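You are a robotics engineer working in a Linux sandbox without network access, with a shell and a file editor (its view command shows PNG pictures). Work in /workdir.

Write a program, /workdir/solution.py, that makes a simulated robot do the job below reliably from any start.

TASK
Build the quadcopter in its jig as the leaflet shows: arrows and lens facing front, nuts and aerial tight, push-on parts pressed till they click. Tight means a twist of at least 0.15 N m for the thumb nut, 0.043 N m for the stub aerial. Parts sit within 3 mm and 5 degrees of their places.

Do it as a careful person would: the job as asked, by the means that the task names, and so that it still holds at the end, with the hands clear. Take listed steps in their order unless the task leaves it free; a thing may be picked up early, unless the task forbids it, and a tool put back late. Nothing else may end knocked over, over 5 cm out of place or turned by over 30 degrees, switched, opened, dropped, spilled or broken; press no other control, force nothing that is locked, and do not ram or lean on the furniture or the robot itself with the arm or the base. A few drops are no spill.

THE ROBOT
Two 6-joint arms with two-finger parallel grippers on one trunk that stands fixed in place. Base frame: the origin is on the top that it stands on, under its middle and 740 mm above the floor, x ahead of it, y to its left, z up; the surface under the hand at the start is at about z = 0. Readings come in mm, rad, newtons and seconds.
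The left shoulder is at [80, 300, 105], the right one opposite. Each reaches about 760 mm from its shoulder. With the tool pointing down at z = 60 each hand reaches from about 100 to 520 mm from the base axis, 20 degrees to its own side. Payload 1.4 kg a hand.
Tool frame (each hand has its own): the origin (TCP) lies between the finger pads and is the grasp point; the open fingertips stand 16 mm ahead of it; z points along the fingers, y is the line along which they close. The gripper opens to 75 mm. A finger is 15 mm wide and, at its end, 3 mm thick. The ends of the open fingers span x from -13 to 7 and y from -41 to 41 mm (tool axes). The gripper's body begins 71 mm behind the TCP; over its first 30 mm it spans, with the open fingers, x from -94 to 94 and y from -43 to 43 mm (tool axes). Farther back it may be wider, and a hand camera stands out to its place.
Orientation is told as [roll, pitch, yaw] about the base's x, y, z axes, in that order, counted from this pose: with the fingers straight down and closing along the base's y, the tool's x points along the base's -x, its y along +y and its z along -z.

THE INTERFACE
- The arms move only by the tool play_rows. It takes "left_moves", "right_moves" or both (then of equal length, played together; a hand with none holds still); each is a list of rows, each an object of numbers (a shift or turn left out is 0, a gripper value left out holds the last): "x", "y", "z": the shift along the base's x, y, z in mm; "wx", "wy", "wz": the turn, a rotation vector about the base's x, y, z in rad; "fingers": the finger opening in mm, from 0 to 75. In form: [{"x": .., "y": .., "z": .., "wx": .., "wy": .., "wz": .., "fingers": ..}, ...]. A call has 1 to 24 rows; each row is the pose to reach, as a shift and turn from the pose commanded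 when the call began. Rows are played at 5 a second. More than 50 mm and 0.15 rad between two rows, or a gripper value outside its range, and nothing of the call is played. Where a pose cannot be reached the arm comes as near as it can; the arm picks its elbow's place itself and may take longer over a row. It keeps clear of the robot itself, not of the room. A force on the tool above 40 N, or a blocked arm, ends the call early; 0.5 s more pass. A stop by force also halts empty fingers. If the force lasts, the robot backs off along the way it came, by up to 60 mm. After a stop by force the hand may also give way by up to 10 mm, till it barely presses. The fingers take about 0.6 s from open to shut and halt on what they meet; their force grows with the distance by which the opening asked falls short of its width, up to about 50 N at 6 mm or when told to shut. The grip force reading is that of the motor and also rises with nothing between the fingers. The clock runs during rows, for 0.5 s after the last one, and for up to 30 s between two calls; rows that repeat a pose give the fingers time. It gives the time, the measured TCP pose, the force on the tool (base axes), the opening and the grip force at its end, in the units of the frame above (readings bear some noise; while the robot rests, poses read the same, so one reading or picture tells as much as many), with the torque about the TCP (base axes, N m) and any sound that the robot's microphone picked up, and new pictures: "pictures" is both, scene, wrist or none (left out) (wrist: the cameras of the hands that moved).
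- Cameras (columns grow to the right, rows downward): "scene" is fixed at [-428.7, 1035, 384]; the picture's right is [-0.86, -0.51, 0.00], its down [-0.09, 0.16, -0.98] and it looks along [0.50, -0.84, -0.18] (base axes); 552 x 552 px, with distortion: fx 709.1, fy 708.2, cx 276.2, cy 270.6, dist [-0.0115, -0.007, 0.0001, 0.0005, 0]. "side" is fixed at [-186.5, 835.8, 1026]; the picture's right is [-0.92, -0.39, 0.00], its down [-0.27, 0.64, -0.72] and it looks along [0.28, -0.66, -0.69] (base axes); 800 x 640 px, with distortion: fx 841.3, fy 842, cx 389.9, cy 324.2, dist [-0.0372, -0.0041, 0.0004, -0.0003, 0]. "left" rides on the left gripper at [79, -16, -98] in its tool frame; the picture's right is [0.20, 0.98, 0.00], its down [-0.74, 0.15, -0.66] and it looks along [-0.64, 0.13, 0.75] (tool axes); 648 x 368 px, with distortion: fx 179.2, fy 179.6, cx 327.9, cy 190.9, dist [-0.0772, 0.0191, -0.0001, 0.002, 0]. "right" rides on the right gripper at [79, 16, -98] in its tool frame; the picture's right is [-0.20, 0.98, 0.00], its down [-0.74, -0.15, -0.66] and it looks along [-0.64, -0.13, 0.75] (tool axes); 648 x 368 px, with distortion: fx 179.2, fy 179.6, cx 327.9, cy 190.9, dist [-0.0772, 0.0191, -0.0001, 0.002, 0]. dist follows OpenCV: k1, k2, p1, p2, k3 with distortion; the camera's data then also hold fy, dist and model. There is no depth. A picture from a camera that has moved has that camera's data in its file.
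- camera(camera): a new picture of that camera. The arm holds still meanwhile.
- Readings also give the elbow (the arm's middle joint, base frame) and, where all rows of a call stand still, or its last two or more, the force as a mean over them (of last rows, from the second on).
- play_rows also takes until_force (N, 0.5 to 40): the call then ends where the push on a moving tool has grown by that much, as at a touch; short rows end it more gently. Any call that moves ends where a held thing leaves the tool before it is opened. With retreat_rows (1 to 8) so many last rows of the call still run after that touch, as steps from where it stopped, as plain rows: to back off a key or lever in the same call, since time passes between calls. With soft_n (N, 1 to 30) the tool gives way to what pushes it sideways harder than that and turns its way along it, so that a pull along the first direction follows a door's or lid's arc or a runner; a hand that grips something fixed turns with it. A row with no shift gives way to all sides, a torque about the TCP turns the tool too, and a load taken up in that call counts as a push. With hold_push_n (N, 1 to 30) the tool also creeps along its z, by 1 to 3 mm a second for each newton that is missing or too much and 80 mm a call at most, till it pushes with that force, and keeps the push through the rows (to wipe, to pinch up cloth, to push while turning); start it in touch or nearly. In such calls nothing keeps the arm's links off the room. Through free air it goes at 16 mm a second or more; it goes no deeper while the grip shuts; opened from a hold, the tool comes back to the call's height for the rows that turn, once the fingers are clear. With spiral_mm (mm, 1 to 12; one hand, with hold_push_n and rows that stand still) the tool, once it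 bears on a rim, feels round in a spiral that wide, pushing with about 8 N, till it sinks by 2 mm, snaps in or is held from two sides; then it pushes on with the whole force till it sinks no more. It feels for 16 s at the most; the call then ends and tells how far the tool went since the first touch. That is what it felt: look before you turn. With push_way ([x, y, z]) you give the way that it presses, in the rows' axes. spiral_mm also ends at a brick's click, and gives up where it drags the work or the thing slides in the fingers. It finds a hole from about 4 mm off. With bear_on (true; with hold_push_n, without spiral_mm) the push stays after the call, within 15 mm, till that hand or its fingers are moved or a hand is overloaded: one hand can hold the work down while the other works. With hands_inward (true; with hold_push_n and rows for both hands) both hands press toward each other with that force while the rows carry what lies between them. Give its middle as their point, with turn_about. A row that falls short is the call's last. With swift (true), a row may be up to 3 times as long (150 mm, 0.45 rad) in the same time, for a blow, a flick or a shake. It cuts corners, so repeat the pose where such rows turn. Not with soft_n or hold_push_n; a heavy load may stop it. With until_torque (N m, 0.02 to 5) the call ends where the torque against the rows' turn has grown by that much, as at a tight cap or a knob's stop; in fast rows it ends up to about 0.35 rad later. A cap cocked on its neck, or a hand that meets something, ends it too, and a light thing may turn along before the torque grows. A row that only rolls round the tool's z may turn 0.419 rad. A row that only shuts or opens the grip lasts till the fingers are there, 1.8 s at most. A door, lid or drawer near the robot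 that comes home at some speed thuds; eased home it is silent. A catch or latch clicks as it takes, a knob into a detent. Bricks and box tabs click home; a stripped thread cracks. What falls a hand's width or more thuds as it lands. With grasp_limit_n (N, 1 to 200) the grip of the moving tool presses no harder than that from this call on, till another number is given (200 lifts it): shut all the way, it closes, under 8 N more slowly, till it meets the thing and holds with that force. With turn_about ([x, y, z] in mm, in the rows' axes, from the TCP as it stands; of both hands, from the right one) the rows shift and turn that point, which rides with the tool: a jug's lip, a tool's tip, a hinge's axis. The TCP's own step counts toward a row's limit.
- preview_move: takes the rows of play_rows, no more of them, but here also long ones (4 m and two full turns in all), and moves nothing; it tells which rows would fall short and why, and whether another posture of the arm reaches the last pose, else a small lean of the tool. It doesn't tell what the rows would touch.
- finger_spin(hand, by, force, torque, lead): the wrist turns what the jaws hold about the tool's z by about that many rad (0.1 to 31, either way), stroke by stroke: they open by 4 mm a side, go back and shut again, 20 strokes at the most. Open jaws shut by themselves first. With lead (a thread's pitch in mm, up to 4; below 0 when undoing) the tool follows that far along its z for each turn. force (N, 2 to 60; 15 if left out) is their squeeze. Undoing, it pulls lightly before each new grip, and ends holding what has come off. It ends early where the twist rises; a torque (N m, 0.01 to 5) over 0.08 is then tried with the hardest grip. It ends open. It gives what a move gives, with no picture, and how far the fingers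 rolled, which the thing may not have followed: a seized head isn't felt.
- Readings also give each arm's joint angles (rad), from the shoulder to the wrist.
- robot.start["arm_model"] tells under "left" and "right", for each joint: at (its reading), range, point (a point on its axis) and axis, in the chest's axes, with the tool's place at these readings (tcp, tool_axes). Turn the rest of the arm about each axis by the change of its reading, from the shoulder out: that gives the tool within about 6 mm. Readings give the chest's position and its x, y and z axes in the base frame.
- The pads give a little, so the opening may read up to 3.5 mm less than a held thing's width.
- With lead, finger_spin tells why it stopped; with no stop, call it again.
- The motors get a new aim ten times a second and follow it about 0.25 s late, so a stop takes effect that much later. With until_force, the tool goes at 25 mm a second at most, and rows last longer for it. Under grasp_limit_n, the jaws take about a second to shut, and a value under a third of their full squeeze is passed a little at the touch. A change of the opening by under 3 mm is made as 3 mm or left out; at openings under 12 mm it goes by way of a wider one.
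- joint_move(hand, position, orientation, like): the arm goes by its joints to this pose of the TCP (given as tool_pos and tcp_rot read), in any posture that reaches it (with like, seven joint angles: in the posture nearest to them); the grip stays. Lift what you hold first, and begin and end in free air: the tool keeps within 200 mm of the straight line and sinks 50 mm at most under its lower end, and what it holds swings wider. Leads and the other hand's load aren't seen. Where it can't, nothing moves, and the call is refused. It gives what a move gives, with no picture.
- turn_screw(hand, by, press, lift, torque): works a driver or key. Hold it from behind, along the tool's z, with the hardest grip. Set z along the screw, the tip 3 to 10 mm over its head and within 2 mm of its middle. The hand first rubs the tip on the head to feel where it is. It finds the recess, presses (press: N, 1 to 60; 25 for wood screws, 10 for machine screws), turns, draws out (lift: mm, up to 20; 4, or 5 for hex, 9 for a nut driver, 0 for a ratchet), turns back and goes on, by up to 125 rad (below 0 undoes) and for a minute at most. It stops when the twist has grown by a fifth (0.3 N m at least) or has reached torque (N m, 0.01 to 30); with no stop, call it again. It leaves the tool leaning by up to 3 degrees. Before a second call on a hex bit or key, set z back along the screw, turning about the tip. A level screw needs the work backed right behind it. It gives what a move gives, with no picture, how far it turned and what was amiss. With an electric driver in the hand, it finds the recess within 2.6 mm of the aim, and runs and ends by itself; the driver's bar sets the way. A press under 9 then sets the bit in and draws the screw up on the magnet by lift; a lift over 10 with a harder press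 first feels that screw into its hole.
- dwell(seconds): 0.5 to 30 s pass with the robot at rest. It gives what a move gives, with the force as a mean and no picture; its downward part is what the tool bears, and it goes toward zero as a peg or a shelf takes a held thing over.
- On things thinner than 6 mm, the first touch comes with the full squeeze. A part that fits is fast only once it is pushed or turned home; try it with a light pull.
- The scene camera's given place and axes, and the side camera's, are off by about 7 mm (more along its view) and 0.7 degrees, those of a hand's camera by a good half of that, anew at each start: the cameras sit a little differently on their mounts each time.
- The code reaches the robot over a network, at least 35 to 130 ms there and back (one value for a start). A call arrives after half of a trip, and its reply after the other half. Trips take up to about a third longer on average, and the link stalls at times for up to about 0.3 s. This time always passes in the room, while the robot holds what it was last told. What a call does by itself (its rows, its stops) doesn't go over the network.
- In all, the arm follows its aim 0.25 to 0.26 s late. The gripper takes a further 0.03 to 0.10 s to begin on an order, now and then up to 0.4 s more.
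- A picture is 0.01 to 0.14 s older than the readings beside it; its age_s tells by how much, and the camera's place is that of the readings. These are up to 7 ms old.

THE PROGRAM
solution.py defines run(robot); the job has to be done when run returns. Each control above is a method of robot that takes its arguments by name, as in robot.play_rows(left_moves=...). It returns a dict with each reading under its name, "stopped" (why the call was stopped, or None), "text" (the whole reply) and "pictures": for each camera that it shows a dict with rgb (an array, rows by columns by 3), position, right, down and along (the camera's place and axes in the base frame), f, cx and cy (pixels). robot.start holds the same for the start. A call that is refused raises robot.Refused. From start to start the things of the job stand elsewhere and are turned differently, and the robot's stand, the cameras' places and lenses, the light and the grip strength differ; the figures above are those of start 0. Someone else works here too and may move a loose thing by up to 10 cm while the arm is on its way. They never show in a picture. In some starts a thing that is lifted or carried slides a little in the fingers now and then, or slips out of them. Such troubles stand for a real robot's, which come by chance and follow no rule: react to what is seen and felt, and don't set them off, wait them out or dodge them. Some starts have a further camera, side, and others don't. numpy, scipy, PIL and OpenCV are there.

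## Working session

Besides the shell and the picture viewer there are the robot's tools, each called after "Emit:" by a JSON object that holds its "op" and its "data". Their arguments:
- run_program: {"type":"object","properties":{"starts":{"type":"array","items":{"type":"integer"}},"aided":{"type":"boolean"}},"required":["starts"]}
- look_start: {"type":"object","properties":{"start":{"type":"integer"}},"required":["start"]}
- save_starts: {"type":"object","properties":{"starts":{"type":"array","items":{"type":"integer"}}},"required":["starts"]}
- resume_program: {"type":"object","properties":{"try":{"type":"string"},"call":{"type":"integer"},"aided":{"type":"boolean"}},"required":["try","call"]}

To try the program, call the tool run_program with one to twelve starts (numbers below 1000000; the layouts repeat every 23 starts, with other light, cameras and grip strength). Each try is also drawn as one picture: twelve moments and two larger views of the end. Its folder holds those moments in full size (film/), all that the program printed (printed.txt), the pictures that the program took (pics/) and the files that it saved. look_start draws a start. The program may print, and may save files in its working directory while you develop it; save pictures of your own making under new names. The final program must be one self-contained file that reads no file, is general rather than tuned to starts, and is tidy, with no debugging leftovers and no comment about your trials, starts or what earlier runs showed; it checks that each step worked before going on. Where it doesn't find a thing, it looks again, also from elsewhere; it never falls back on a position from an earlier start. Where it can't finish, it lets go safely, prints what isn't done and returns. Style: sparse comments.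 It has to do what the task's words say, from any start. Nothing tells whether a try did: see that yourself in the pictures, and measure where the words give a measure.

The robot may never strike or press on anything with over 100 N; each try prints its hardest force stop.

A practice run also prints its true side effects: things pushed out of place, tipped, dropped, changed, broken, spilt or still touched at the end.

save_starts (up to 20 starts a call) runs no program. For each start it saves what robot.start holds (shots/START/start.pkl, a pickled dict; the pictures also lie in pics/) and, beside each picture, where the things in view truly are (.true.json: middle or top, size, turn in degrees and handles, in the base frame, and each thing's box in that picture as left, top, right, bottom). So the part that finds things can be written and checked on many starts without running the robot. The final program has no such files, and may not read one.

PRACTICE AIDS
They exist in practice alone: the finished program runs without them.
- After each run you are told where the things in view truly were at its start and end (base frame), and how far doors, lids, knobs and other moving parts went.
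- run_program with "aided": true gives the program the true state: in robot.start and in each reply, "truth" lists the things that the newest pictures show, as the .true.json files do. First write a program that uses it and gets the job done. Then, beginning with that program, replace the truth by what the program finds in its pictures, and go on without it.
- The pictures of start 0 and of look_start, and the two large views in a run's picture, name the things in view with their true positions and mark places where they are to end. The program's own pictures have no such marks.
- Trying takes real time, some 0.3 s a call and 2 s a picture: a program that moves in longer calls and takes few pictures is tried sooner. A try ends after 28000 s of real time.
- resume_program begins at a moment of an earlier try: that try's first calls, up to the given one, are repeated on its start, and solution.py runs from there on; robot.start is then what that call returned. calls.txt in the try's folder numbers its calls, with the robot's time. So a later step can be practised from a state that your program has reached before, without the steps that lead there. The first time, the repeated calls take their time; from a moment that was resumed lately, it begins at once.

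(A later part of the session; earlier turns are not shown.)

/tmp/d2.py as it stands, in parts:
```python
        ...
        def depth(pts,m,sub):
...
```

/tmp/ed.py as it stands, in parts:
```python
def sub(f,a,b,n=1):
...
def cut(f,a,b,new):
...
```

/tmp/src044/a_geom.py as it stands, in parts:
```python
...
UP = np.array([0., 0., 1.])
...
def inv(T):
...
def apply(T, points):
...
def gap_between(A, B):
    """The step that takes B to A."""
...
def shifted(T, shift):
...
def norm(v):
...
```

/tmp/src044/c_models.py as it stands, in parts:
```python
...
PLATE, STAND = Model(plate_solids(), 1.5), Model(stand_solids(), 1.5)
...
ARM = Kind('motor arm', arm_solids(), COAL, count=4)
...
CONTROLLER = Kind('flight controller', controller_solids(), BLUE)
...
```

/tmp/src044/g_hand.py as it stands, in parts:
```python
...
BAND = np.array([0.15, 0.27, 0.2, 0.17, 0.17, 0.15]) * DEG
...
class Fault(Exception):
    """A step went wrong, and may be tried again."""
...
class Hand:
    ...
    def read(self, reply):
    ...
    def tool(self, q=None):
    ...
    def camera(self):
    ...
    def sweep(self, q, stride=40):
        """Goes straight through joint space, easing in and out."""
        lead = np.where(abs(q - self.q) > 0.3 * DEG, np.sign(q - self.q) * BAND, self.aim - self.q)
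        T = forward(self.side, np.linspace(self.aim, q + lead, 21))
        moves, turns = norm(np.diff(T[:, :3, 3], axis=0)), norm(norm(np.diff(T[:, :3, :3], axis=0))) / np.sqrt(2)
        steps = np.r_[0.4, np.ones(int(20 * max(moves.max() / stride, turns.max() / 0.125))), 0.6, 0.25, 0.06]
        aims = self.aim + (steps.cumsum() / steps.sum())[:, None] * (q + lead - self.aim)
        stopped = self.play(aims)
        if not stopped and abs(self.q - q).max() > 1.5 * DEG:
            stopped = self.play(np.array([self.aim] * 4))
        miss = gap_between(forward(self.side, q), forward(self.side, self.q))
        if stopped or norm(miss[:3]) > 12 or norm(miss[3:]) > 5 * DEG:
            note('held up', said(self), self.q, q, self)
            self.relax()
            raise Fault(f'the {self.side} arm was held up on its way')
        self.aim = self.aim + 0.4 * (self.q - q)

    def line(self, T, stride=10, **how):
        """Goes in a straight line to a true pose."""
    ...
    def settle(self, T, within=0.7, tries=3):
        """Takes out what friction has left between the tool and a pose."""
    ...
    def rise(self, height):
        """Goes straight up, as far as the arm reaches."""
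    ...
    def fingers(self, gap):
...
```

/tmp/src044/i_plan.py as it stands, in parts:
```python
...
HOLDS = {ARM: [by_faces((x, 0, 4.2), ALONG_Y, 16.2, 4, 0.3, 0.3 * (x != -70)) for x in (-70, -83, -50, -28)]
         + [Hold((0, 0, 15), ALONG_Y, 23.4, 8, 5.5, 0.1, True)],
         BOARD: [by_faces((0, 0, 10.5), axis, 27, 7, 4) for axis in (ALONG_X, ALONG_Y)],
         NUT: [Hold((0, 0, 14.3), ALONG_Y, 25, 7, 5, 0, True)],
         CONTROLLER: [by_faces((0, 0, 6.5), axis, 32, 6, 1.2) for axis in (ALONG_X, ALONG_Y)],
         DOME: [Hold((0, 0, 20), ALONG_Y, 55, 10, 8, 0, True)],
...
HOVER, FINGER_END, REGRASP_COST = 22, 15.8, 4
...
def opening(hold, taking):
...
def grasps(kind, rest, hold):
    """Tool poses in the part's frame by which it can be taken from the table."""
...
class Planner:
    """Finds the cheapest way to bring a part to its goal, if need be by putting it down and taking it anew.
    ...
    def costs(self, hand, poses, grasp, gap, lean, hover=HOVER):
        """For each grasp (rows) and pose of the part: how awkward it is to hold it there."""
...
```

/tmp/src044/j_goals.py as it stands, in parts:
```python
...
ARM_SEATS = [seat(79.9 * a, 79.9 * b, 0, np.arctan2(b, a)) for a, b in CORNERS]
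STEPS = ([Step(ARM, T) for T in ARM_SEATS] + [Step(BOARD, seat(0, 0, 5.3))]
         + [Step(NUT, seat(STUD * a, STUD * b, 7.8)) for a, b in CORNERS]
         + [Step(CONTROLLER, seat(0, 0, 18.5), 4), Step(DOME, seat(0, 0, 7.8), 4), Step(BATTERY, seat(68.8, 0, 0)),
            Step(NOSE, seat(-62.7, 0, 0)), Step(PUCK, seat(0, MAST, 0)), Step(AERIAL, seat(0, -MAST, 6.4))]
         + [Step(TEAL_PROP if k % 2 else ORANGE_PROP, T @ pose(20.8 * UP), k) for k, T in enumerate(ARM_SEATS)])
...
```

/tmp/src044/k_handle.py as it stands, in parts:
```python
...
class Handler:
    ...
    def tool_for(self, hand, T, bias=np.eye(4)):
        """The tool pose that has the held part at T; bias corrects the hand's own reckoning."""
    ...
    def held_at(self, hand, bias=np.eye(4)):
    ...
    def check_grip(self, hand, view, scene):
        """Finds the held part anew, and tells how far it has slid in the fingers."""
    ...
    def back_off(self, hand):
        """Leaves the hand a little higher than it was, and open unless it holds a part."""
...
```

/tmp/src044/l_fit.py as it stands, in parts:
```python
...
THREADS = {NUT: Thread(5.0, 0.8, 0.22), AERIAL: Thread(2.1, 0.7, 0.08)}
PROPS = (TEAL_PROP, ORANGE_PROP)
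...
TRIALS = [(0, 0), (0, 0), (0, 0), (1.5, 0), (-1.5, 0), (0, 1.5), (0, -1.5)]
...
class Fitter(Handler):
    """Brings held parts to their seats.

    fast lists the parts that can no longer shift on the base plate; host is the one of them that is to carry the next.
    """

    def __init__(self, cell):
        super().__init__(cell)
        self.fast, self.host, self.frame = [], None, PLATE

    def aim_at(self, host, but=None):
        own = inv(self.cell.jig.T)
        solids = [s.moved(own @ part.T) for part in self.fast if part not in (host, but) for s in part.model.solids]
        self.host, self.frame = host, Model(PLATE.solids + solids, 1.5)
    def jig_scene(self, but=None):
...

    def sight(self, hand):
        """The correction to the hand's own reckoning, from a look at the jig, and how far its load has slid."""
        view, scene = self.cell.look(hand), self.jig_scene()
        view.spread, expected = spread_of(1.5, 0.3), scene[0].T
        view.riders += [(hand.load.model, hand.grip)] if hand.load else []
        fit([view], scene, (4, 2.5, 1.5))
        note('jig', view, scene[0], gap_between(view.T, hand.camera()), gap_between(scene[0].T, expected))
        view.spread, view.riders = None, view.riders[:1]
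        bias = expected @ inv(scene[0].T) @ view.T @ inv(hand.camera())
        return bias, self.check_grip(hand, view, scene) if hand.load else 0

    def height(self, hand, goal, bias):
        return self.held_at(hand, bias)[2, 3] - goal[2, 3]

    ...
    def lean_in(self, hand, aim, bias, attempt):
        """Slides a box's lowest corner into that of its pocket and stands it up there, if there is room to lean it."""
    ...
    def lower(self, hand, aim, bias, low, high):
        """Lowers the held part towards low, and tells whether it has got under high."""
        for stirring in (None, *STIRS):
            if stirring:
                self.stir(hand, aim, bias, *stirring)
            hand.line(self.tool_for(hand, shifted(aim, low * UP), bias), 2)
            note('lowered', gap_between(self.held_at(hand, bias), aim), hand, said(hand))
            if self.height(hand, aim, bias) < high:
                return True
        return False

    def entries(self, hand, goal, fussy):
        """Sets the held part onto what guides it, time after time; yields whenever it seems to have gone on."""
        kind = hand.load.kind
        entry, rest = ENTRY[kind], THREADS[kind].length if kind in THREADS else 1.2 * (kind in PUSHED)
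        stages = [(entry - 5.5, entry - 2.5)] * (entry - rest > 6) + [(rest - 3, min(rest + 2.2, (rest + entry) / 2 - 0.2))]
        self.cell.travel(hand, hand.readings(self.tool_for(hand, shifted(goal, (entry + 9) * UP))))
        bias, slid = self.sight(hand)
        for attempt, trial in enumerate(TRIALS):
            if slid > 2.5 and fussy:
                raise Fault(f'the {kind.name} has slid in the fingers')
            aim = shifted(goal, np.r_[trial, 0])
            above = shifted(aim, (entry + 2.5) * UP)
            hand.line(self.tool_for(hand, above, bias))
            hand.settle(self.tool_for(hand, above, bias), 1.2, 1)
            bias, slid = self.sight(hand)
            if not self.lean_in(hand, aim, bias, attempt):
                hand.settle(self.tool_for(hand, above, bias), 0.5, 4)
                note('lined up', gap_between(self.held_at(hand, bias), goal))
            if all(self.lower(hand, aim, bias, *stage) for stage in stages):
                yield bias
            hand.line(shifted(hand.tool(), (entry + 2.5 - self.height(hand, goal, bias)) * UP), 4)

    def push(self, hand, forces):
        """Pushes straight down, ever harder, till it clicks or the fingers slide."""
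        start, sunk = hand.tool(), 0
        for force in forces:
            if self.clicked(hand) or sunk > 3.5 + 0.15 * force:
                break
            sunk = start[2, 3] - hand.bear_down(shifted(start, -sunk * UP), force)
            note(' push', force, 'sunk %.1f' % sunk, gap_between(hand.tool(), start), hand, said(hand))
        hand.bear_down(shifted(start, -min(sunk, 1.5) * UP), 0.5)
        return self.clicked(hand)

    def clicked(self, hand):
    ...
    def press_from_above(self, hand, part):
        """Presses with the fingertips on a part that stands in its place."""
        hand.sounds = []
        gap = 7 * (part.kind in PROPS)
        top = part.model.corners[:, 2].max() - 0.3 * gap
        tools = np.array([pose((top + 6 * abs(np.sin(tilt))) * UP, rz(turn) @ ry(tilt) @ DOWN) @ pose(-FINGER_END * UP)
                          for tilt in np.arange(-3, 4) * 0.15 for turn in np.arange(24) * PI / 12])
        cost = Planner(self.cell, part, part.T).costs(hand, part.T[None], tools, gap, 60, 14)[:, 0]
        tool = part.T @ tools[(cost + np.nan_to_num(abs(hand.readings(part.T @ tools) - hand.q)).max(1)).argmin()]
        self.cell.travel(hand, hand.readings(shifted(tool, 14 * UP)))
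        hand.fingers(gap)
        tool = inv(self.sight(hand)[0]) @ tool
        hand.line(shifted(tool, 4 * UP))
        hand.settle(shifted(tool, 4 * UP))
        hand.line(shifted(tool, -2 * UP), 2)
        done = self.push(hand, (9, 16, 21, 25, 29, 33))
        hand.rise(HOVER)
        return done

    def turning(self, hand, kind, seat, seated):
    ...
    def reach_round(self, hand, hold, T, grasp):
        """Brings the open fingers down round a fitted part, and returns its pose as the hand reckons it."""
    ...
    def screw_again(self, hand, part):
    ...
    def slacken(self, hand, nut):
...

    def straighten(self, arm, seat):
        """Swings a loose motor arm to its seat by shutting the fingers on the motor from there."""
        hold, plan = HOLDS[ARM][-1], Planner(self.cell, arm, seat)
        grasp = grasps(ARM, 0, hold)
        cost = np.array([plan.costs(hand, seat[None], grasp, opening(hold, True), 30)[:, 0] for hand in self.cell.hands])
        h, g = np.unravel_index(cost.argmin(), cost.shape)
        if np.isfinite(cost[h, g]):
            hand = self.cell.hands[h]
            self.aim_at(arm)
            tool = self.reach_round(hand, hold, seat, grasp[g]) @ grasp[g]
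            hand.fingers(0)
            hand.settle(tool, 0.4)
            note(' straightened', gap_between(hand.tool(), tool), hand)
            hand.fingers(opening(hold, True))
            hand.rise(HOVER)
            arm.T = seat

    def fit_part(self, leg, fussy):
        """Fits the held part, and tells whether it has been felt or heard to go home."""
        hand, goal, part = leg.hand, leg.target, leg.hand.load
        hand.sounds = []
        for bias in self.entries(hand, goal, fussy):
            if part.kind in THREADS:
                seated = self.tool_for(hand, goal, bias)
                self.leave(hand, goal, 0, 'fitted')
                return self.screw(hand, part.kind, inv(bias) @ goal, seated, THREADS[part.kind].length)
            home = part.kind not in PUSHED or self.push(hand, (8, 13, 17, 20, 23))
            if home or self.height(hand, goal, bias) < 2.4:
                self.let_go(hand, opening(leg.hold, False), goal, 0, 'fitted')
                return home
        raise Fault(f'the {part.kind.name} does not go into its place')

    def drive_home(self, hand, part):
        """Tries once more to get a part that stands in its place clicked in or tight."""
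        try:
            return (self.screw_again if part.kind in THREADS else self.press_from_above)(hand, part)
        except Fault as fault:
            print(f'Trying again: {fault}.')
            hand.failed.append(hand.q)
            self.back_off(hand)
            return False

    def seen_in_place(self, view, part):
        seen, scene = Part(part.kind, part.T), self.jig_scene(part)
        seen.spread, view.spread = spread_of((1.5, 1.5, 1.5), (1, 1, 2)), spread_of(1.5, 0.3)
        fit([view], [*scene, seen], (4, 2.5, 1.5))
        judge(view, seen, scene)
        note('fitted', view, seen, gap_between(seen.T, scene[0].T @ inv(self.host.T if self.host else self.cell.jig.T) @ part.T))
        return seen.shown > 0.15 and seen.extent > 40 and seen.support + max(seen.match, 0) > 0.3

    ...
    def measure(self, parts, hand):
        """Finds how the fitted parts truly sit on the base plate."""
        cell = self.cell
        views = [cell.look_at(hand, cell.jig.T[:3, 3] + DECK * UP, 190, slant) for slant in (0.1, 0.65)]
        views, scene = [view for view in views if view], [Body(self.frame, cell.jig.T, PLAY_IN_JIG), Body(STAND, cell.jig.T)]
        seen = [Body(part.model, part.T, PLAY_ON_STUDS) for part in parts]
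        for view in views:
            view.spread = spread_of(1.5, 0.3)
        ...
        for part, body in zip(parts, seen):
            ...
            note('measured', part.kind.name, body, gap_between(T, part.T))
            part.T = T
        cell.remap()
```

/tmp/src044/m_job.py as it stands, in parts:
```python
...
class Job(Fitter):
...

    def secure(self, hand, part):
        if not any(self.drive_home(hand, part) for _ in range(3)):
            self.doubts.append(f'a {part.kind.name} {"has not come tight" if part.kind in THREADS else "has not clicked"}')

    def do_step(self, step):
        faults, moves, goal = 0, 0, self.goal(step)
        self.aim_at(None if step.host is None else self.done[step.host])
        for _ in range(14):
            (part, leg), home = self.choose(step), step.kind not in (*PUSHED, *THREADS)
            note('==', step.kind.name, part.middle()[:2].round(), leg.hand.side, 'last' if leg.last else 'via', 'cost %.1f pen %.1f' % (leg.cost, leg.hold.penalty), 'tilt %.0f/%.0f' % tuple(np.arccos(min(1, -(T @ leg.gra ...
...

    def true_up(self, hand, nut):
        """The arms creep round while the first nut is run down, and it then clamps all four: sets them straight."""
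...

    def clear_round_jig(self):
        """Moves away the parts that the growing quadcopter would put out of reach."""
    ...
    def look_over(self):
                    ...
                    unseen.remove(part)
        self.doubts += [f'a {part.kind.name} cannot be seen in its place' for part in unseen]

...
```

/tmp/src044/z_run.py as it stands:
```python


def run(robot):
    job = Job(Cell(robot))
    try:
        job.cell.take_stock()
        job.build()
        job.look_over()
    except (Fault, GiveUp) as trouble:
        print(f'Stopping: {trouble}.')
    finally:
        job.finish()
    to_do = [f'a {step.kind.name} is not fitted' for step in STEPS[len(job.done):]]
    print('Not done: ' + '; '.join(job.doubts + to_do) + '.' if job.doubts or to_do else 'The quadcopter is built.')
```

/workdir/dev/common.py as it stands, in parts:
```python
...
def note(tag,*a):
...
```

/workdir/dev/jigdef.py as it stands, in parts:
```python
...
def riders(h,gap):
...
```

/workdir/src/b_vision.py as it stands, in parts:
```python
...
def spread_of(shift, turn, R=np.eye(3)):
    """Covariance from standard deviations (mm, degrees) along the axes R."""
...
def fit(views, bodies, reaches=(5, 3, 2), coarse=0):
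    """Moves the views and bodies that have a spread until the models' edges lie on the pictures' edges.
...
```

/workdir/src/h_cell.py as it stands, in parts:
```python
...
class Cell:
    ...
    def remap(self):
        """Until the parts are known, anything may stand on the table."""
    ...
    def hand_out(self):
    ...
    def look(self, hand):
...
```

```bash
cd /workdir && cat > /tmp/e2.py <<'E'
exec(open('/tmp/ed.py').read())
sub('g_hand.py',"np.sign(q - self.q) * BAND, self.aim - self.q)","np.sign(q - self.q) * BAND, np.clip(self.aim - self.q, -3 * BAND, 3 * BAND))")
cut('l_fit.py',"    def sight(self, hand):","    def height(self","""    def sight(self, hand):
        \"\"\"The correction to the hand's own reckoning, from a look at the jig, and how far its load has slid.\"\"\"
        view, scene = self.cell.look(hand), self.jig_scene()
        view.spread, expected = spread_of(1.5, 0.3), scene[0].T
        view.riders += [(hand.load.model, hand.grip)] if hand.load else []
        fit([view], scene, (4, 2.5, 1.5))
        note('jig', view, scene[0], gap_between(view.T, hand.camera()), gap_between(scene[0].T, expected))
        view.spread, view.riders = None, view.riders[:1]
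        self.sighted = [hand.camera() @ inv(view.T) @ body.T for body in scene[:3]]
        return expected @ inv(self.sighted[0]), self.check_grip(hand, view, scene) if hand.load else 0

""")
sub('l_fit.py',"""is the one of them that is to carry the next.
""","""is the one of them that is to carry the next.
    sighted holds the last seen poses of the host, the base plate and the jig, as the hand reckons them.
""")
sub('l_fit.py',"self.fast, self.host, self.frame = [], None, PLATE","self.fast, self.host, self.frame, self.sighted = [], None, PLATE, []")
sub('l_fit.py',"""            if self.height(hand, aim, bias) < high:
                return True
""","""            if self.height(hand, aim, bias) < high:
                return norm((self.held_at(hand, bias) - aim)[:2, 3]) < 3.6
""")
sub('l_fit.py',"and tells whether it has got under high.","and tells whether it has got under high without slipping off sideways.")
cut('l_fit.py',"        bias, slid = self.sight(hand)\n        for attempt","    def push(self","""        (bias, slid), misjudged = self.sight(hand), np.zeros(3)
        for attempt, trial in enumerate(TRIALS):
            if slid > 2.5 and fussy:
                raise Fault(f'the {kind.name} has slid in the fingers')
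            aim = shifted(goal, np.r_[trial, 0])
            above = shifted(aim, (entry + 2.5) * UP)
            hand.line(self.tool_for(hand, above, bias))
            hand.settle(self.tool_for(hand, above, bias), 1.2, 1)
            bias, slid = self.sight(hand)
            bias = shifted(bias, -misjudged)
            if not self.lean_in(hand, aim, bias, attempt):
                hand.settle(self.tool_for(hand, above, bias), 0.5, 4)
                note('lined up', gap_between(self.held_at(hand, bias), goal), misjudged)
            went_on = all(self.lower(hand, aim, bias, *stage) for stage in stages)
            # A part that comes to rest on top of its pins shows how the camera has misjudged the depth.
            excess, ray = self.height(hand, goal, bias) - entry + 1.5, (goal - hand.camera())[:3, 3]
            if kind in (CONTROLLER, *PROPS) and abs(excess) < 3 and norm((self.held_at(hand, bias) - aim)[:2, 3]) < 4.6:
                misjudged += 0.7 * excess * ray / ray[2]
            if went_on:
                yield bias, attempt
            hand.line(shifted(hand.tool(), (entry + 2.5 - self.height(hand, goal, bias)) * UP), 4)

""")
sub('l_fit.py',"        for bias in self.entries(hand, goal, fussy):","        for bias, attempt in self.entries(hand, goal, fussy):")
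sub('l_fit.py',"self.height(hand, goal, bias) < 2.4:","self.height(hand, goal, bias) < 1 + attempt / 4:")
sub('l_fit.py',"""'fitted')
                return home
""","""'fitted')
                return home or self.clicked(hand)
""")
sub('l_fit.py',"""        hand.sounds = []
        gap = 7""","""        gap = 7""")
sub('l_fit.py',"""        done = self.push(hand, (9, 16, 21, 25, 29, 33))
        hand.rise(HOVER)
        return done
""","""        self.push(hand, (9, 16, 21, 25, 29, 33))
        hand.rise(HOVER)
        return self.clicked(hand)
""")
cut('l_fit.py',"    def straighten(self","    def fit_part(self","""    def straighten(self, arm, seat, stop):
        \"\"\"Swings a loose motor arm to its seat on the base plate, and on to where it is with the plate at its stop.\"\"\"
        hold, plan = HOLDS[ARM][-1], Planner(self.cell, arm, arm.T)
        grasp = grasps(ARM, 0, hold)
        cost = np.array([plan.costs(hand, arm.T[None], grasp, opening(hold, True), 30)[:, 0] for hand in self.cell.hands])
        h, g = np.unravel_index(cost.argmin(), cost.shape)
        if np.isfinite(cost[h, g]):
            hand = self.cell.hands[h]
            self.aim_at(arm)
            self.reach_round(hand, hold, arm.T, grasp[g])
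            hand.fingers(0)
            _, plate, jig = self.sighted
            for T in (plate, jig @ stop):
                hand.settle(T @ seat @ grasp[g], 0.4)
                note(' straightened', gap_between(hand.tool(), T @ seat @ grasp[g]), hand, gap_between(inv(jig) @ plate, stop))
            hand.fingers(opening(hold, True))
            hand.rise(HOVER)
            arm.T = self.cell.jig.T @ seat

""")
sub('l_fit.py',"Finds how the fitted parts truly sit on the base plate.","Finds how the fitted parts truly sit on the base plate, and tells how that lies in the jig.")
sub('l_fit.py',"""            part.T = T
        cell.remap()
""","""            part.T = T
        cell.remap()
        return inv(cell.jig.T) @ scene[0].T
""")
cut('m_job.py',"    def true_up(self","    def clear_round_jig","""    @contextlib.contextmanager
    def attempt(self):
        try:
            yield
        except Fault as fault:
            print(f'Trying again: {fault}.')
            self.cell.hand_out().failed.append(self.cell.hand_out().q)
            self.back_off(self.cell.hand_out())

    def true_up(self, hand, nut):
        \"\"\"The arms creep round while the first nut is run down, and it then clamps all four: sets them straight.

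        Tightening turns the base plate to the end of its play in the jig, so the arms are set for that place.
        \"\"\"
        arms = self.done[:4]
        for allowed in (1.6, 2, 2.3, 2.6):
            self.aim_at(None)
            stop = self.measure(self.done[:5], hand)
            off = [norm((arm.T - self.cell.jig.T @ seat)[:2, 3]) for arm, seat in zip(arms, ARM_SEATS)]
            note('askew', np.round(off, 1), np.round([apply(inv(self.cell.jig.T @ seat), arm.T[:3, 3])[1] for arm, seat in zip(arms, ARM_SEATS)], 1), gap_between(stop, np.eye(4)))
            if max(off) < allowed:
                return
            with self.attempt():
                self.slacken(hand, nut)
                for arm, seat in zip(arms, ARM_SEATS):
                    with self.attempt():
                        self.straighten(arm, seat, stop)
            self.aim_at(None)
            self.secure(hand, nut)

""")
cut('l_fit.py',"    def drive_home(self","    def seen_in_place","")
cut('m_job.py',"    def secure(self","    def do_step","""    def secure(self, hand, part):
        \"\"\"Gets a part that stands in its place tight or clicked in.\"\"\"
        for _ in range(3):
            with self.attempt():
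                if self.screw_again(hand, part) if part.kind in THREADS else self.clicked(hand) or self.press_from_above(hand, part):
                    return
        self.doubts.append(f'the {part.kind.name} {"has not come tight" if part.kind in THREADS else "has not clicked"}')

""")
sub('m_job.py',"f'a {part.kind.name} cannot be seen in its place'","f'the {part.kind.name} cannot be seen in its place'")
sub('z_run.py',"""[f'a {step.kind.name} is not fitted' for step in STEPS[len(job.done):]]""","""[f'{step.kind.name} (not fitted)' for step in STEPS[len(job.done):]]""")
E
python /tmp/e2.py; grep -n 'def shifted' -A4 src/a_geom.py; grep -n 'drive_home' src/*.py dev/common.py dev/full.py dev/mock.py; cat /tmp/mk2.sh; cat dev/mock.py | head -150
```

```text
69:def shifted(T, shift):
70-    return pose(T[:3, 3] + shift, T[:3, :3])
71-
72-
73-def heading(T):
#!/bin/bash
cd /workdir; export MOCK=1
(timeout 570 python -u dev/mock.py $1 $2 $3 > /tmp/m1.txt 2>&1 & timeout 570 python -u dev/mock.py $4 $5 $6 > /tmp/m2.txt 2>&1; wait)
for f in /tmp/m1.txt /tmp/m2.txt; do echo "--- $f"; grep -v '^\(jig\|held\|hover\|closed\|lined\|lowered\| stroke\|goal\|fitted\|down\|left\|measured\| push\|##\|Trying\|==\|rss\)' $f | cut -c1-150 | uniq -c | head -${N:-30}; done
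exec(open('dev/lib.py').read()); exec(open('dev/full.py').read())
def cell_for(s):
    if s<8: return load_layout(s)
    c=load_state(glob.glob('runs/02[12]_start%d/ck_*_stock.pkl'%s)[0],None)
    for h in c.hands: h.q=h.aim=PARKED
    return c
class Mock:
    class Refused(Exception): pass
    def __init__(s,layout,seed,trouble):
        s.c=cell_for(layout); s.rng=np.random.default_rng(seed); s.p=trouble; s.t=0
        s.S=pickle.load(open('shots/0/start.pkl','rb'))
        s.T={h:toolT(s.S,h) for h in SIDES}; s.cmd=dict(s.T); s.gap={h:75. for h in SIDES}; s.held={h:None for h in SIDES}; s.F={h:0 for h in SIDES}
        s.parts=s.c.parts; s.seats=[(st.kind,s.c.jig.T@st.seat) for st in STEPS]; s.rays={}
        for p in s.parts: p.turned=0; p.clicked=False; p.fine=skin(p.model.solids,2.5); p.stubborn=s.rng.random()<3*s.p
        s.start=s.reply(None,None,[])
    def reply(s,stopped,heard,pics):
        r=dict(time_s=s.t,stopped=stopped,heard=heard,text='',pictures={h:s.render(h) for h in pics})
        for h in SIDES:
            r.update({h+'_tool_pos':s.T[h][:3,3],h+'_tcp_rot':Rotation.from_matrix(s.T[h][:3,:3]@DOWN).as_euler('xyz'),h+'_finger_gap':s.gap[h],h+'_force':[0,0,s.F[h]],h+'_torque':[0,0,0],h+'_joint angles':[0]*7})
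        return r
    def true(s,h):
        return s.c.cal.tool(h,joints(h,s.T[h]))
    def render(s,h):
        pic=dict(s.S['pictures'][h]); v=View(pic,np.eye(4))
        if h not in s.rays: s.rays[h]=np.float32(v.rays(grid((0,0),v.size,1))).reshape(368,648,3)
        tool=s.true(h); v.T=tool@MOUNT[h]; R=s.rays[h]@np.float32(v.T[:3,:3].T); eye=v.T[:3,3]
        P=np.float32(eye)+R*(-np.float32(eye[2])/np.minimum(R[...,2],-0.02))[...,None]
        im=np.where((s.c.off_table(P).max(-1)<0)[...,None],np.float32(TABLE),np.float32([150,130,110]))
        L=P[...,:2]@rz(s.c.table_turn)[:2,:2]; f,lo,hi=s.c.leaflet
        im[(L[...,0]>f)&(L[...,0]<f+200)&(L[...,1]>lo)&(L[...,1]<hi)]=(200,195,185)
        depth=np.full((368,648),1e5)
        for b in [s.c.jig,*s.parts,Body(gripper_model(round(s.gap[h])),tool)]:
            loc=apply(inv(v.T)@b.T,b.model.corners)
            if loc[:,2].max()<5: continue
            uv=v.pixels(loc); a=np.clip(uv.min(0)-6,0,v.size).astype(int); e=np.clip(uv.max(0)+6,0,v.size).astype(int)
            if (e<=a).any(): continue
            for y in range(a[1],e[1],40):
                sl=np.s_[y:min(y+40,e[1]),a[0]:e[0]]; w,_,d,col=v.trace([b],np.float64(R[sl].reshape(-1,3))); sh=depth[sl].shape
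                m=d.reshape(sh)<depth[sl]; depth[sl][m]=d.reshape(sh)[m]; im[sl][m]=col.reshape(*sh,3)[m]
        pic['rgb']=np.uint8(np.clip(cv2.GaussianBlur(im,(0,0),0.7)+s.rng.normal(0,1.5,im.shape[:2])[...,None],0,255)); return pic
    def seat_of(s,p):
        for k,T in s.seats:
            if k is p.kind and norm((p.T-T)[:2,3])<4 and p.T[2,3]<T[2,3]+25: return T
    def drop(s,p):
        T=s.seat_of(p)
        if T is not None:
            p.T=shifted(p.T,T[:3,3]-p.T[:3,3]+UP*(p.kind in PUSHED and not p.clicked)); return
        if abs(p.middle()-s.c.jig.T[:3,3])[:2].max()<120: p.T=shifted(p.T,np.r_[s.free_spot(p.middle(),200)-p.middle()[:2],0])
        r=int(np.argmax([max(X[2,:3]@p.T[2,:3] for X in ([T] if p.kind.fold else [T@pose(R=rz(a)) for a in np.arange(24)*PI/12])) for T in p.kind.rests]))
        if p.kind.fold: turn=heading(p.T@inv(p.kind.rests[r]))
        else: turn=np.arctan2(p.T[1,2],p.T[0,2])-np.arctan2(p.kind.rests[r][1,2],p.kind.rests[r][0,2])
        p.T=resting(p.kind,r,p.middle(),turn)
    def free_spot(s,at,r):
        for _ in range(500):
            x=at[:2]+s.rng.uniform(-r,r,2)
            if abs(x-s.c.jig.T[:2,3]).max()>135 and 130<x[0]<430 and abs(x[1])<300 and min(norm(x-q.middle()[:2]) for q in s.parts)>55: return x
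        return at[:2]
    def play_rows(s,pictures='none',swift=False,until_torque=None,**moves):
        (name,rows),=moves.items(); h=name[:-6]; assert 1<=len(rows)<=24
        steps=np.array([[0]*6]+[[r[k] for k in ROW_KEYS] for r in rows]); k=3 if swift else 1
        for a,b in zip(steps,steps[1:]):
            if norm(b[:3]-a[:3])>50*k or norm(rotvec(rot(b[3:])@rot(a[3:]).T))>0.15*k: print('MOCK refused',a,b); raise s.Refused('too long')
        T0,stopped,heard=s.cmd[h],None,None
        for row,st in zip(rows,steps[1:]):
            s.t+=0.2; before=s.T[h]; s.cmd[h]=s.T[h]=nudged(T0,st); s.F[h]=0
            q=joints(h,s.T[h])
            if not slack(q)>-0.03: print('MOCK out of range',q); s.cmd[h]=s.T[h]=before; stopped='blocked'; break
            tool=s.true(h)
            if s.held[h]:
                p,G=s.held[h]; T=s.seat_of(p); p.T=tool@G
                if T is None: pen=-apply(p.T,p.model.corners)[:,2].min()
                else:
                    th=THREADS.get(p.kind); pen=T[2,3]-p.T[2,3]+(max(th.length-p.turned*th.pitch/2/PI,0) if th else 1.2*(p.kind in PUSHED and not p.clicked))
                    if th and pen>-2:
                        p.turned+=max(-gap_between(s.T[h],before)[5],0)
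                        if until_torque and p.turned*th.pitch/2/PI>th.length+p.stubborn*1.25*th.length: stopped='torque'
                    if p.kind in PUSHED and not p.clicked and pen*0.6>15 and not p.stubborn: p.clicked=True; heard='snap'
                if pen>0:
                    s.T[h]=shifted(s.T[h],pen*UP); s.F[h]=0.6*pen
                    if pen>4 and p.kind not in THREADS: s.T[h]=before
                    p.T=s.true(h)@G
                elif pen<-30 and T is None and s.rng.random()<s.p/40: print('MOCK slip',p.kind.name); s.held[h]=None; s.gap[h]=0.; s.drop(p); stopped='slipped'
            elif s.gap[h]<9:
                for p in s.parts:
                    pen=p.T[2,3]+p.model.corners[:,2].max()-apply(tool,[0,0,15.8])[2]
                    if p.kind in PUSHED and s.seat_of(p) is not None and norm((p.T[:3,3]-apply(s.c.cal.tool(h,joints(h,before)),[0,0,15.8]))[:2])<8 and pen>0:
                        s.T[h]=before if pen>3 else shifted(s.T[h],pen*UP); s.F[h]=0.6*pen
                        if pen*0.6>15 and not p.clicked: p.clicked=True; heard='snap'
            if 'fingers' in row:
                g=row['fingers']; assert 0<=g<=75
                if s.held[h] and g>s.gap[h]: p=s.held[h][0]; s.held[h]=None; s.drop(p)
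                elif g<s.gap[h] and not s.held[h]:
                    for p in s.parts:
                        L=apply(inv(tool)@p.T,p.fine); L=L[(abs(L[:,0])<6.5)&(L[:,2]<15.8)&(L[:,2]>-12)&(abs(L[:,1])<s.gap[h]/2)]
                        if len(L)>3 and np.ptp(L[:,1])>g+1:
                            p.T=shifted(p.T,-tool[:3,1]*(L[:,1].min()+L[:,1].max())/2); g=np.ptp(L[:,1])-1.2; s.held[h]=p,inv(tool)@p.T; break
                    if g>9 and not s.held[h] and s.rng.random()<s.p:
                        p=min((p for p in s.parts if s.seat_of(p) is None),key=lambda p:norm(p.middle()-tool[:3,3]))
                        p.T=shifted(p.T,np.r_[s.free_spot(p.middle(),80)-p.middle()[:2],0]); print('MOCK moved',p.kind.name)
                if not s.held[h] or g>0: s.gap[h]=g
            if stopped: s.cmd[h]=s.T[h]; break
        s.t+=0.6
        return s.reply(stopped,heard,[h]*(pictures=='wrist'))
_init=Exception.__init__
def _fi(self,*a): _init(self,*a); print('   FAULT',a,' < '.join('%s:%d'%(f.name,f.lineno) for f in traceback.extract_stack()[-2:-7:-1]))
Fault.__init__=_fi
if __name__=='__main__':
    m=Mock(int(sys.argv[1]),int(sys.argv[2]),float(sys.argv[3])); os.makedirs('/tmp/mock',exist_ok=True); os.chdir('/tmp/mock'); print('rss',rss())
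    finish_run(Job(Cell(Counted(m))))
    print('unseated',[p.kind.name for p in m.parts if m.seat_of(p) is None],'unclicked',[p.kind.name for p in m.parts if p.kind in PUSHED and not p.clicked])
```

```bash
cd /workdir; ls; ls src dev; wc -l src/*.py; cat /tmp/mk2.sh; cat dev/mk.sh; for f in src/*.py; do python -m py_compile $f || echo BAD $f; done
```

```text
__pycache__
dev
pics
runs
shots
solution.py
src
src_034
start0
dev:
ba.py
ba2.py
ba3.py
ba4.py
base.py
cal0.pkl
common.py
common_034.py
dump.py
e1.py
e10.py
e11.py
e12.py
e13.py
e14.py
e15.py
e16.py
e17.py
e18.py
e19.py
e2.py
e20.py
e3.py
e4.py
e5.py
e6.py
e7.py
e8.py
e9.py
fing.py
full.py
jigT.pkl
jigT2.pkl
jigdef.py
k1.py
kin0.py
layout0.pkl
layout1.pkl
layout2.pkl
layout3.pkl
layout4.pkl
layout5.pkl
layout6.pkl
layout7.pkl
lf.py
lib.py
m.py
mk.sh
mock.py
n.py
partdef.py
pl.py
plot.py
refit.py
t.py
t2.py
tools.py

src:
a_geom.py
b_vision.py
c_models.py
d_kin.py
e_room.py
f_find.py
g_hand.py
h_cell.py
i_plan.py
j_goals.py
k_handle.py
l_fit.py
m_job.py
z_run.py
    87 src/a_geom.py
   365 src/b_vision.py
   148 src/c_models.py
   167 src/d_kin.py
   105 src/e_room.py
   169 src/f_find.py
   175 src/g_hand.py
   411 src/h_cell.py
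   198 src/i_plan.py
    20 src/j_goals.py
   134 src/k_handle.py
   302 src/l_fit.py
   168 src/m_job.py
    14 src/z_run.py
  2463 total
#!/bin/bash
cd /workdir; export MOCK=1
(timeout 570 python -u dev/mock.py $1 $2 $3 > /tmp/m1.txt 2>&1 & timeout 570 python -u dev/mock.py $4 $5 $6 > /tmp/m2.txt 2>&1; wait)
for f in /tmp/m1.txt /tmp/m2.txt; do echo "--- $f"; grep -v '^\(jig\|held\|hover\|closed\|lined\|lowered\| stroke\|goal\|fitted\|down\|left\|measured\| push\|##\|Trying\|==\|rss\)' $f | cut -c1-150 | uniq -c | head -${N:-30}; done
#!/bin/bash
cd /workdir; cat src/[a-y]_*.py dev/common.py "$@" > solution.py; python -m py_compile solution.py
```

```bash
cd /workdir; cat src/m_job.py src/z_run.py
```

```text
# ---------------------------------------------------------------- the job

class Job(Fitter):
    def __init__(self, cell):
        super().__init__(cell)
        self.done, self.doubts = [], []

    def goal(self, step):
        if step.host is None or step.host >= len(self.done):
            return self.cell.jig.T @ step.seat
        return self.done[step.host].T @ inv(STEPS[step.host].seat) @ step.seat

    def loose(self, kind):
        return [part for part in self.cell.parts if part.kind is kind and part.state == 'loose']

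    def choose(self, step):
        """The loose part that is easiest to bring to the step's seat, and its first leg."""
        for attempt in range(3):
            if attempt or not self.loose(step.kind):
                self.cell.find_again(self.loose(step.kind), [], step.kind)
            plans = [Planner(self.cell, part, self.goal(step)) for part in self.loose(step.kind)]
            for plan in sorted(plans, key=lambda plan: getattr(plan.best_leg(), 'cost', np.inf)):
                leg = plan.first_leg()
                if leg:
                    return plan.part, leg
            for hand in self.cell.hands:
                hand.failed = []
        raise GiveUp(f'no {step.kind.name} is {"within reach" if plans else "to be found"}')

    def recover(self, leg, goal):
        """Gets the hand clear and empty after a fault."""
        for _ in range(3):
            try:
                self.back_off(leg.hand)
                if leg.hand.load:
                    self.put_down(leg._replace(last=True), goal)
                return
            except Fault as fault:
                print(f'While recovering: {fault}.')
        if leg.hand.load:
            raise GiveUp(f'the {leg.hand.load.kind.name} could not be put down')

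    def secure(self, hand, part):
        """Gets a part that stands in its place tight or clicked in."""
        for _ in range(3):
            with self.attempt():
                if self.screw_again(hand, part) if part.kind in THREADS else self.clicked(hand) or self.press_from_above(hand, part):
                    return
        self.doubts.append(f'the {part.kind.name} {"has not come tight" if part.kind in THREADS else "has not clicked"}')

    def do_step(self, step):
        faults, moves, goal = 0, 0, self.goal(step)
        self.aim_at(None if step.host is None else self.done[step.host])
        for _ in range(14):
            (part, leg), home = self.choose(step), step.kind not in (*PUSHED, *THREADS)
            note('==', step.kind.name, part.middle()[:2].round(), leg.hand.side, 'last' if leg.last else 'via', 'cost %.1f pen %.1f' % (leg.cost, leg.hold.penalty), 'tilt %.0f/%.0f' % tuple(np.arccos(min(1, -(T @ leg.grasp)[2, 2])) / DEG for T in (leg.source, leg.target)), 't', max(h.reply['time_s'] for h in self.cell.hands))
            try:
                self.take(part, leg, fussy=moves < 2)
                if leg.last:
                    home = self.fit_part(leg, fussy=faults < 2)
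                else:
                    self.put_down(leg, goal)
            except Fault as fault:
                print(f'Trying again: {fault}.')
                if isinstance(fault, Moved):
                    moves += 1
                else:
                    faults += 1
                    leg.hand.failed.append(leg.hand.readings((leg.source if part.state == 'loose' else leg.target) @ leg.grasp))
                self.recover(leg, goal)
            if part.state == 'fitted' and self.stays_in_place(leg.hand, part):
                if not home:
                    self.secure(leg.hand, part)
                return part
        raise GiveUp(f'the {step.kind.name} could not be fitted')

    @contextlib.contextmanager
    def attempt(self):
        try:
            yield
        except Fault as fault:
            print(f'Trying again: {fault}.')
            self.cell.hand_out().failed.append(self.cell.hand_out().q)
            self.back_off(self.cell.hand_out())

    def true_up(self, hand, nut):
        """The arms creep round while the first nut is run down, and it then clamps all four: sets them straight.

        Tightening turns the base plate to the end of its play in the jig, so the arms are set for that place.
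        """
        arms = self.done[:4]
        for allowed in (1.6, 2, 2.3, 2.6):
            self.aim_at(None)
            stop = self.measure(self.done[:5], hand)
            off = [norm((arm.T - self.cell.jig.T @ seat)[:2, 3]) for arm, seat in zip(arms, ARM_SEATS)]
            note('askew', np.round(off, 1), np.round([apply(inv(self.cell.jig.T @ seat), arm.T[:3, 3])[1] for arm, seat in zip(arms, ARM_SEATS)], 1), gap_between(stop, np.eye(4)))
            if max(off) < allowed:
                return
            with self.attempt():
                self.slacken(hand, nut)
                for arm, seat in zip(arms, ARM_SEATS):
                    with self.attempt():
                        self.straighten(arm, seat, stop)
            self.aim_at(None)
            self.secure(hand, nut)

    def clear_round_jig(self):
        """Moves away the parts that the growing quadcopter would put out of reach."""
        cell = self.cell
        for part in [part for part in cell.parts if abs(part.middle() - cell.jig.T[:3, 3]).max() < 190]:
            number = max(k for k, step in enumerate(STEPS) if step.kind is part.kind)
            goal, to_come = self.goal(STEPS[number]), [Body(step.kind.model, self.goal(step)) for step in STEPS[:number]]
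            later = Planner(cell, part, goal, to_come).first_leg()
            if number > 4 and (later is None or later.cost > 22):
                plan = Planner(cell, part, goal)
                plan.add_stations()
                plan.to_go[:plan.ends] = np.inf
                leg = plan.best_leg() or plan.best_leg(rough=True)
                note('clearing', part.kind.name, part.middle().round(), later and later.cost, leg and leg.cost)
                if leg:
                    try:
                        self.take(part, leg)
                        self.put_down(leg, goal)
                    except Fault:
                        self.recover(leg, goal)

    def build(self):
        if not self.done:
            self.clear_round_jig()
        for step in STEPS[len(self.done):]:
            part = self.do_step(step)
            self.done.append(part)
            for hand in self.cell.hands:
                hand.failed = []
            if len(self.done) == CLAMPED:
                self.true_up(self.cell.hand_out(), part)
            elif len(self.done) == BOLTED:
                self.measure(self.done[:5], self.cell.hand_out())
                self.fast += self.done
            elif len(self.done) > BOLTED:
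                self.fast.append(part)
            checkpoint(self)  # DEV

    def look_over(self):
        """Notes the parts that no picture of the finished quadcopter shows in their places."""
        cell, unseen = self.cell, [part for part in self.done if part.kind is not CONTROLLER]
        for hand, slant in itertools.product((cell.hand_out(), cell.other(cell.hand_out())), (0.1, 0.6)):
            view = unseen and cell.look_at(hand, cell.jig.T[:3, 3] + DECK * UP, 210, slant)
            for part in list(unseen) if view else ():
                self.aim_at(None, part)
                if self.seen_in_place(view, part):
                    unseen.remove(part)
        self.doubts += [f'the {part.kind.name} cannot be seen in its place' for part in unseen]

    def finish(self):
        """Leaves the hands empty and clear of the work."""
        for hand in self.cell.hands:
            with contextlib.suppress(Fault, GiveUp):
                if hand.load:
                    kind = hand.load.kind
                    self.recover(Leg(0, hand, hand.hold, None, None, None, 0, True), self.goal(next(s for s in STEPS if s.kind is kind)))
        for hand, _ in itertools.product(self.cell.hands, range(3)):
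            with contextlib.suppress(Fault):
                if abs(hand.q - PARKED).max() > 0.15:
                    self.back_off(hand)
                    self.cell.park(hand)


def run(robot):
    job = Job(Cell(robot))
    try:
        job.cell.take_stock()
        job.build()
        job.look_over()
    except (Fault, GiveUp) as trouble:
        print(f'Stopping: {trouble}.')
    finally:
        job.finish()
    to_do = [f'{step.kind.name} (not fitted)' for step in STEPS[len(job.done):]]
    print('Not done: ' + '; '.join(job.doubts + to_do) + '.' if job.doubts or to_do else 'The quadcopter is built.')
```

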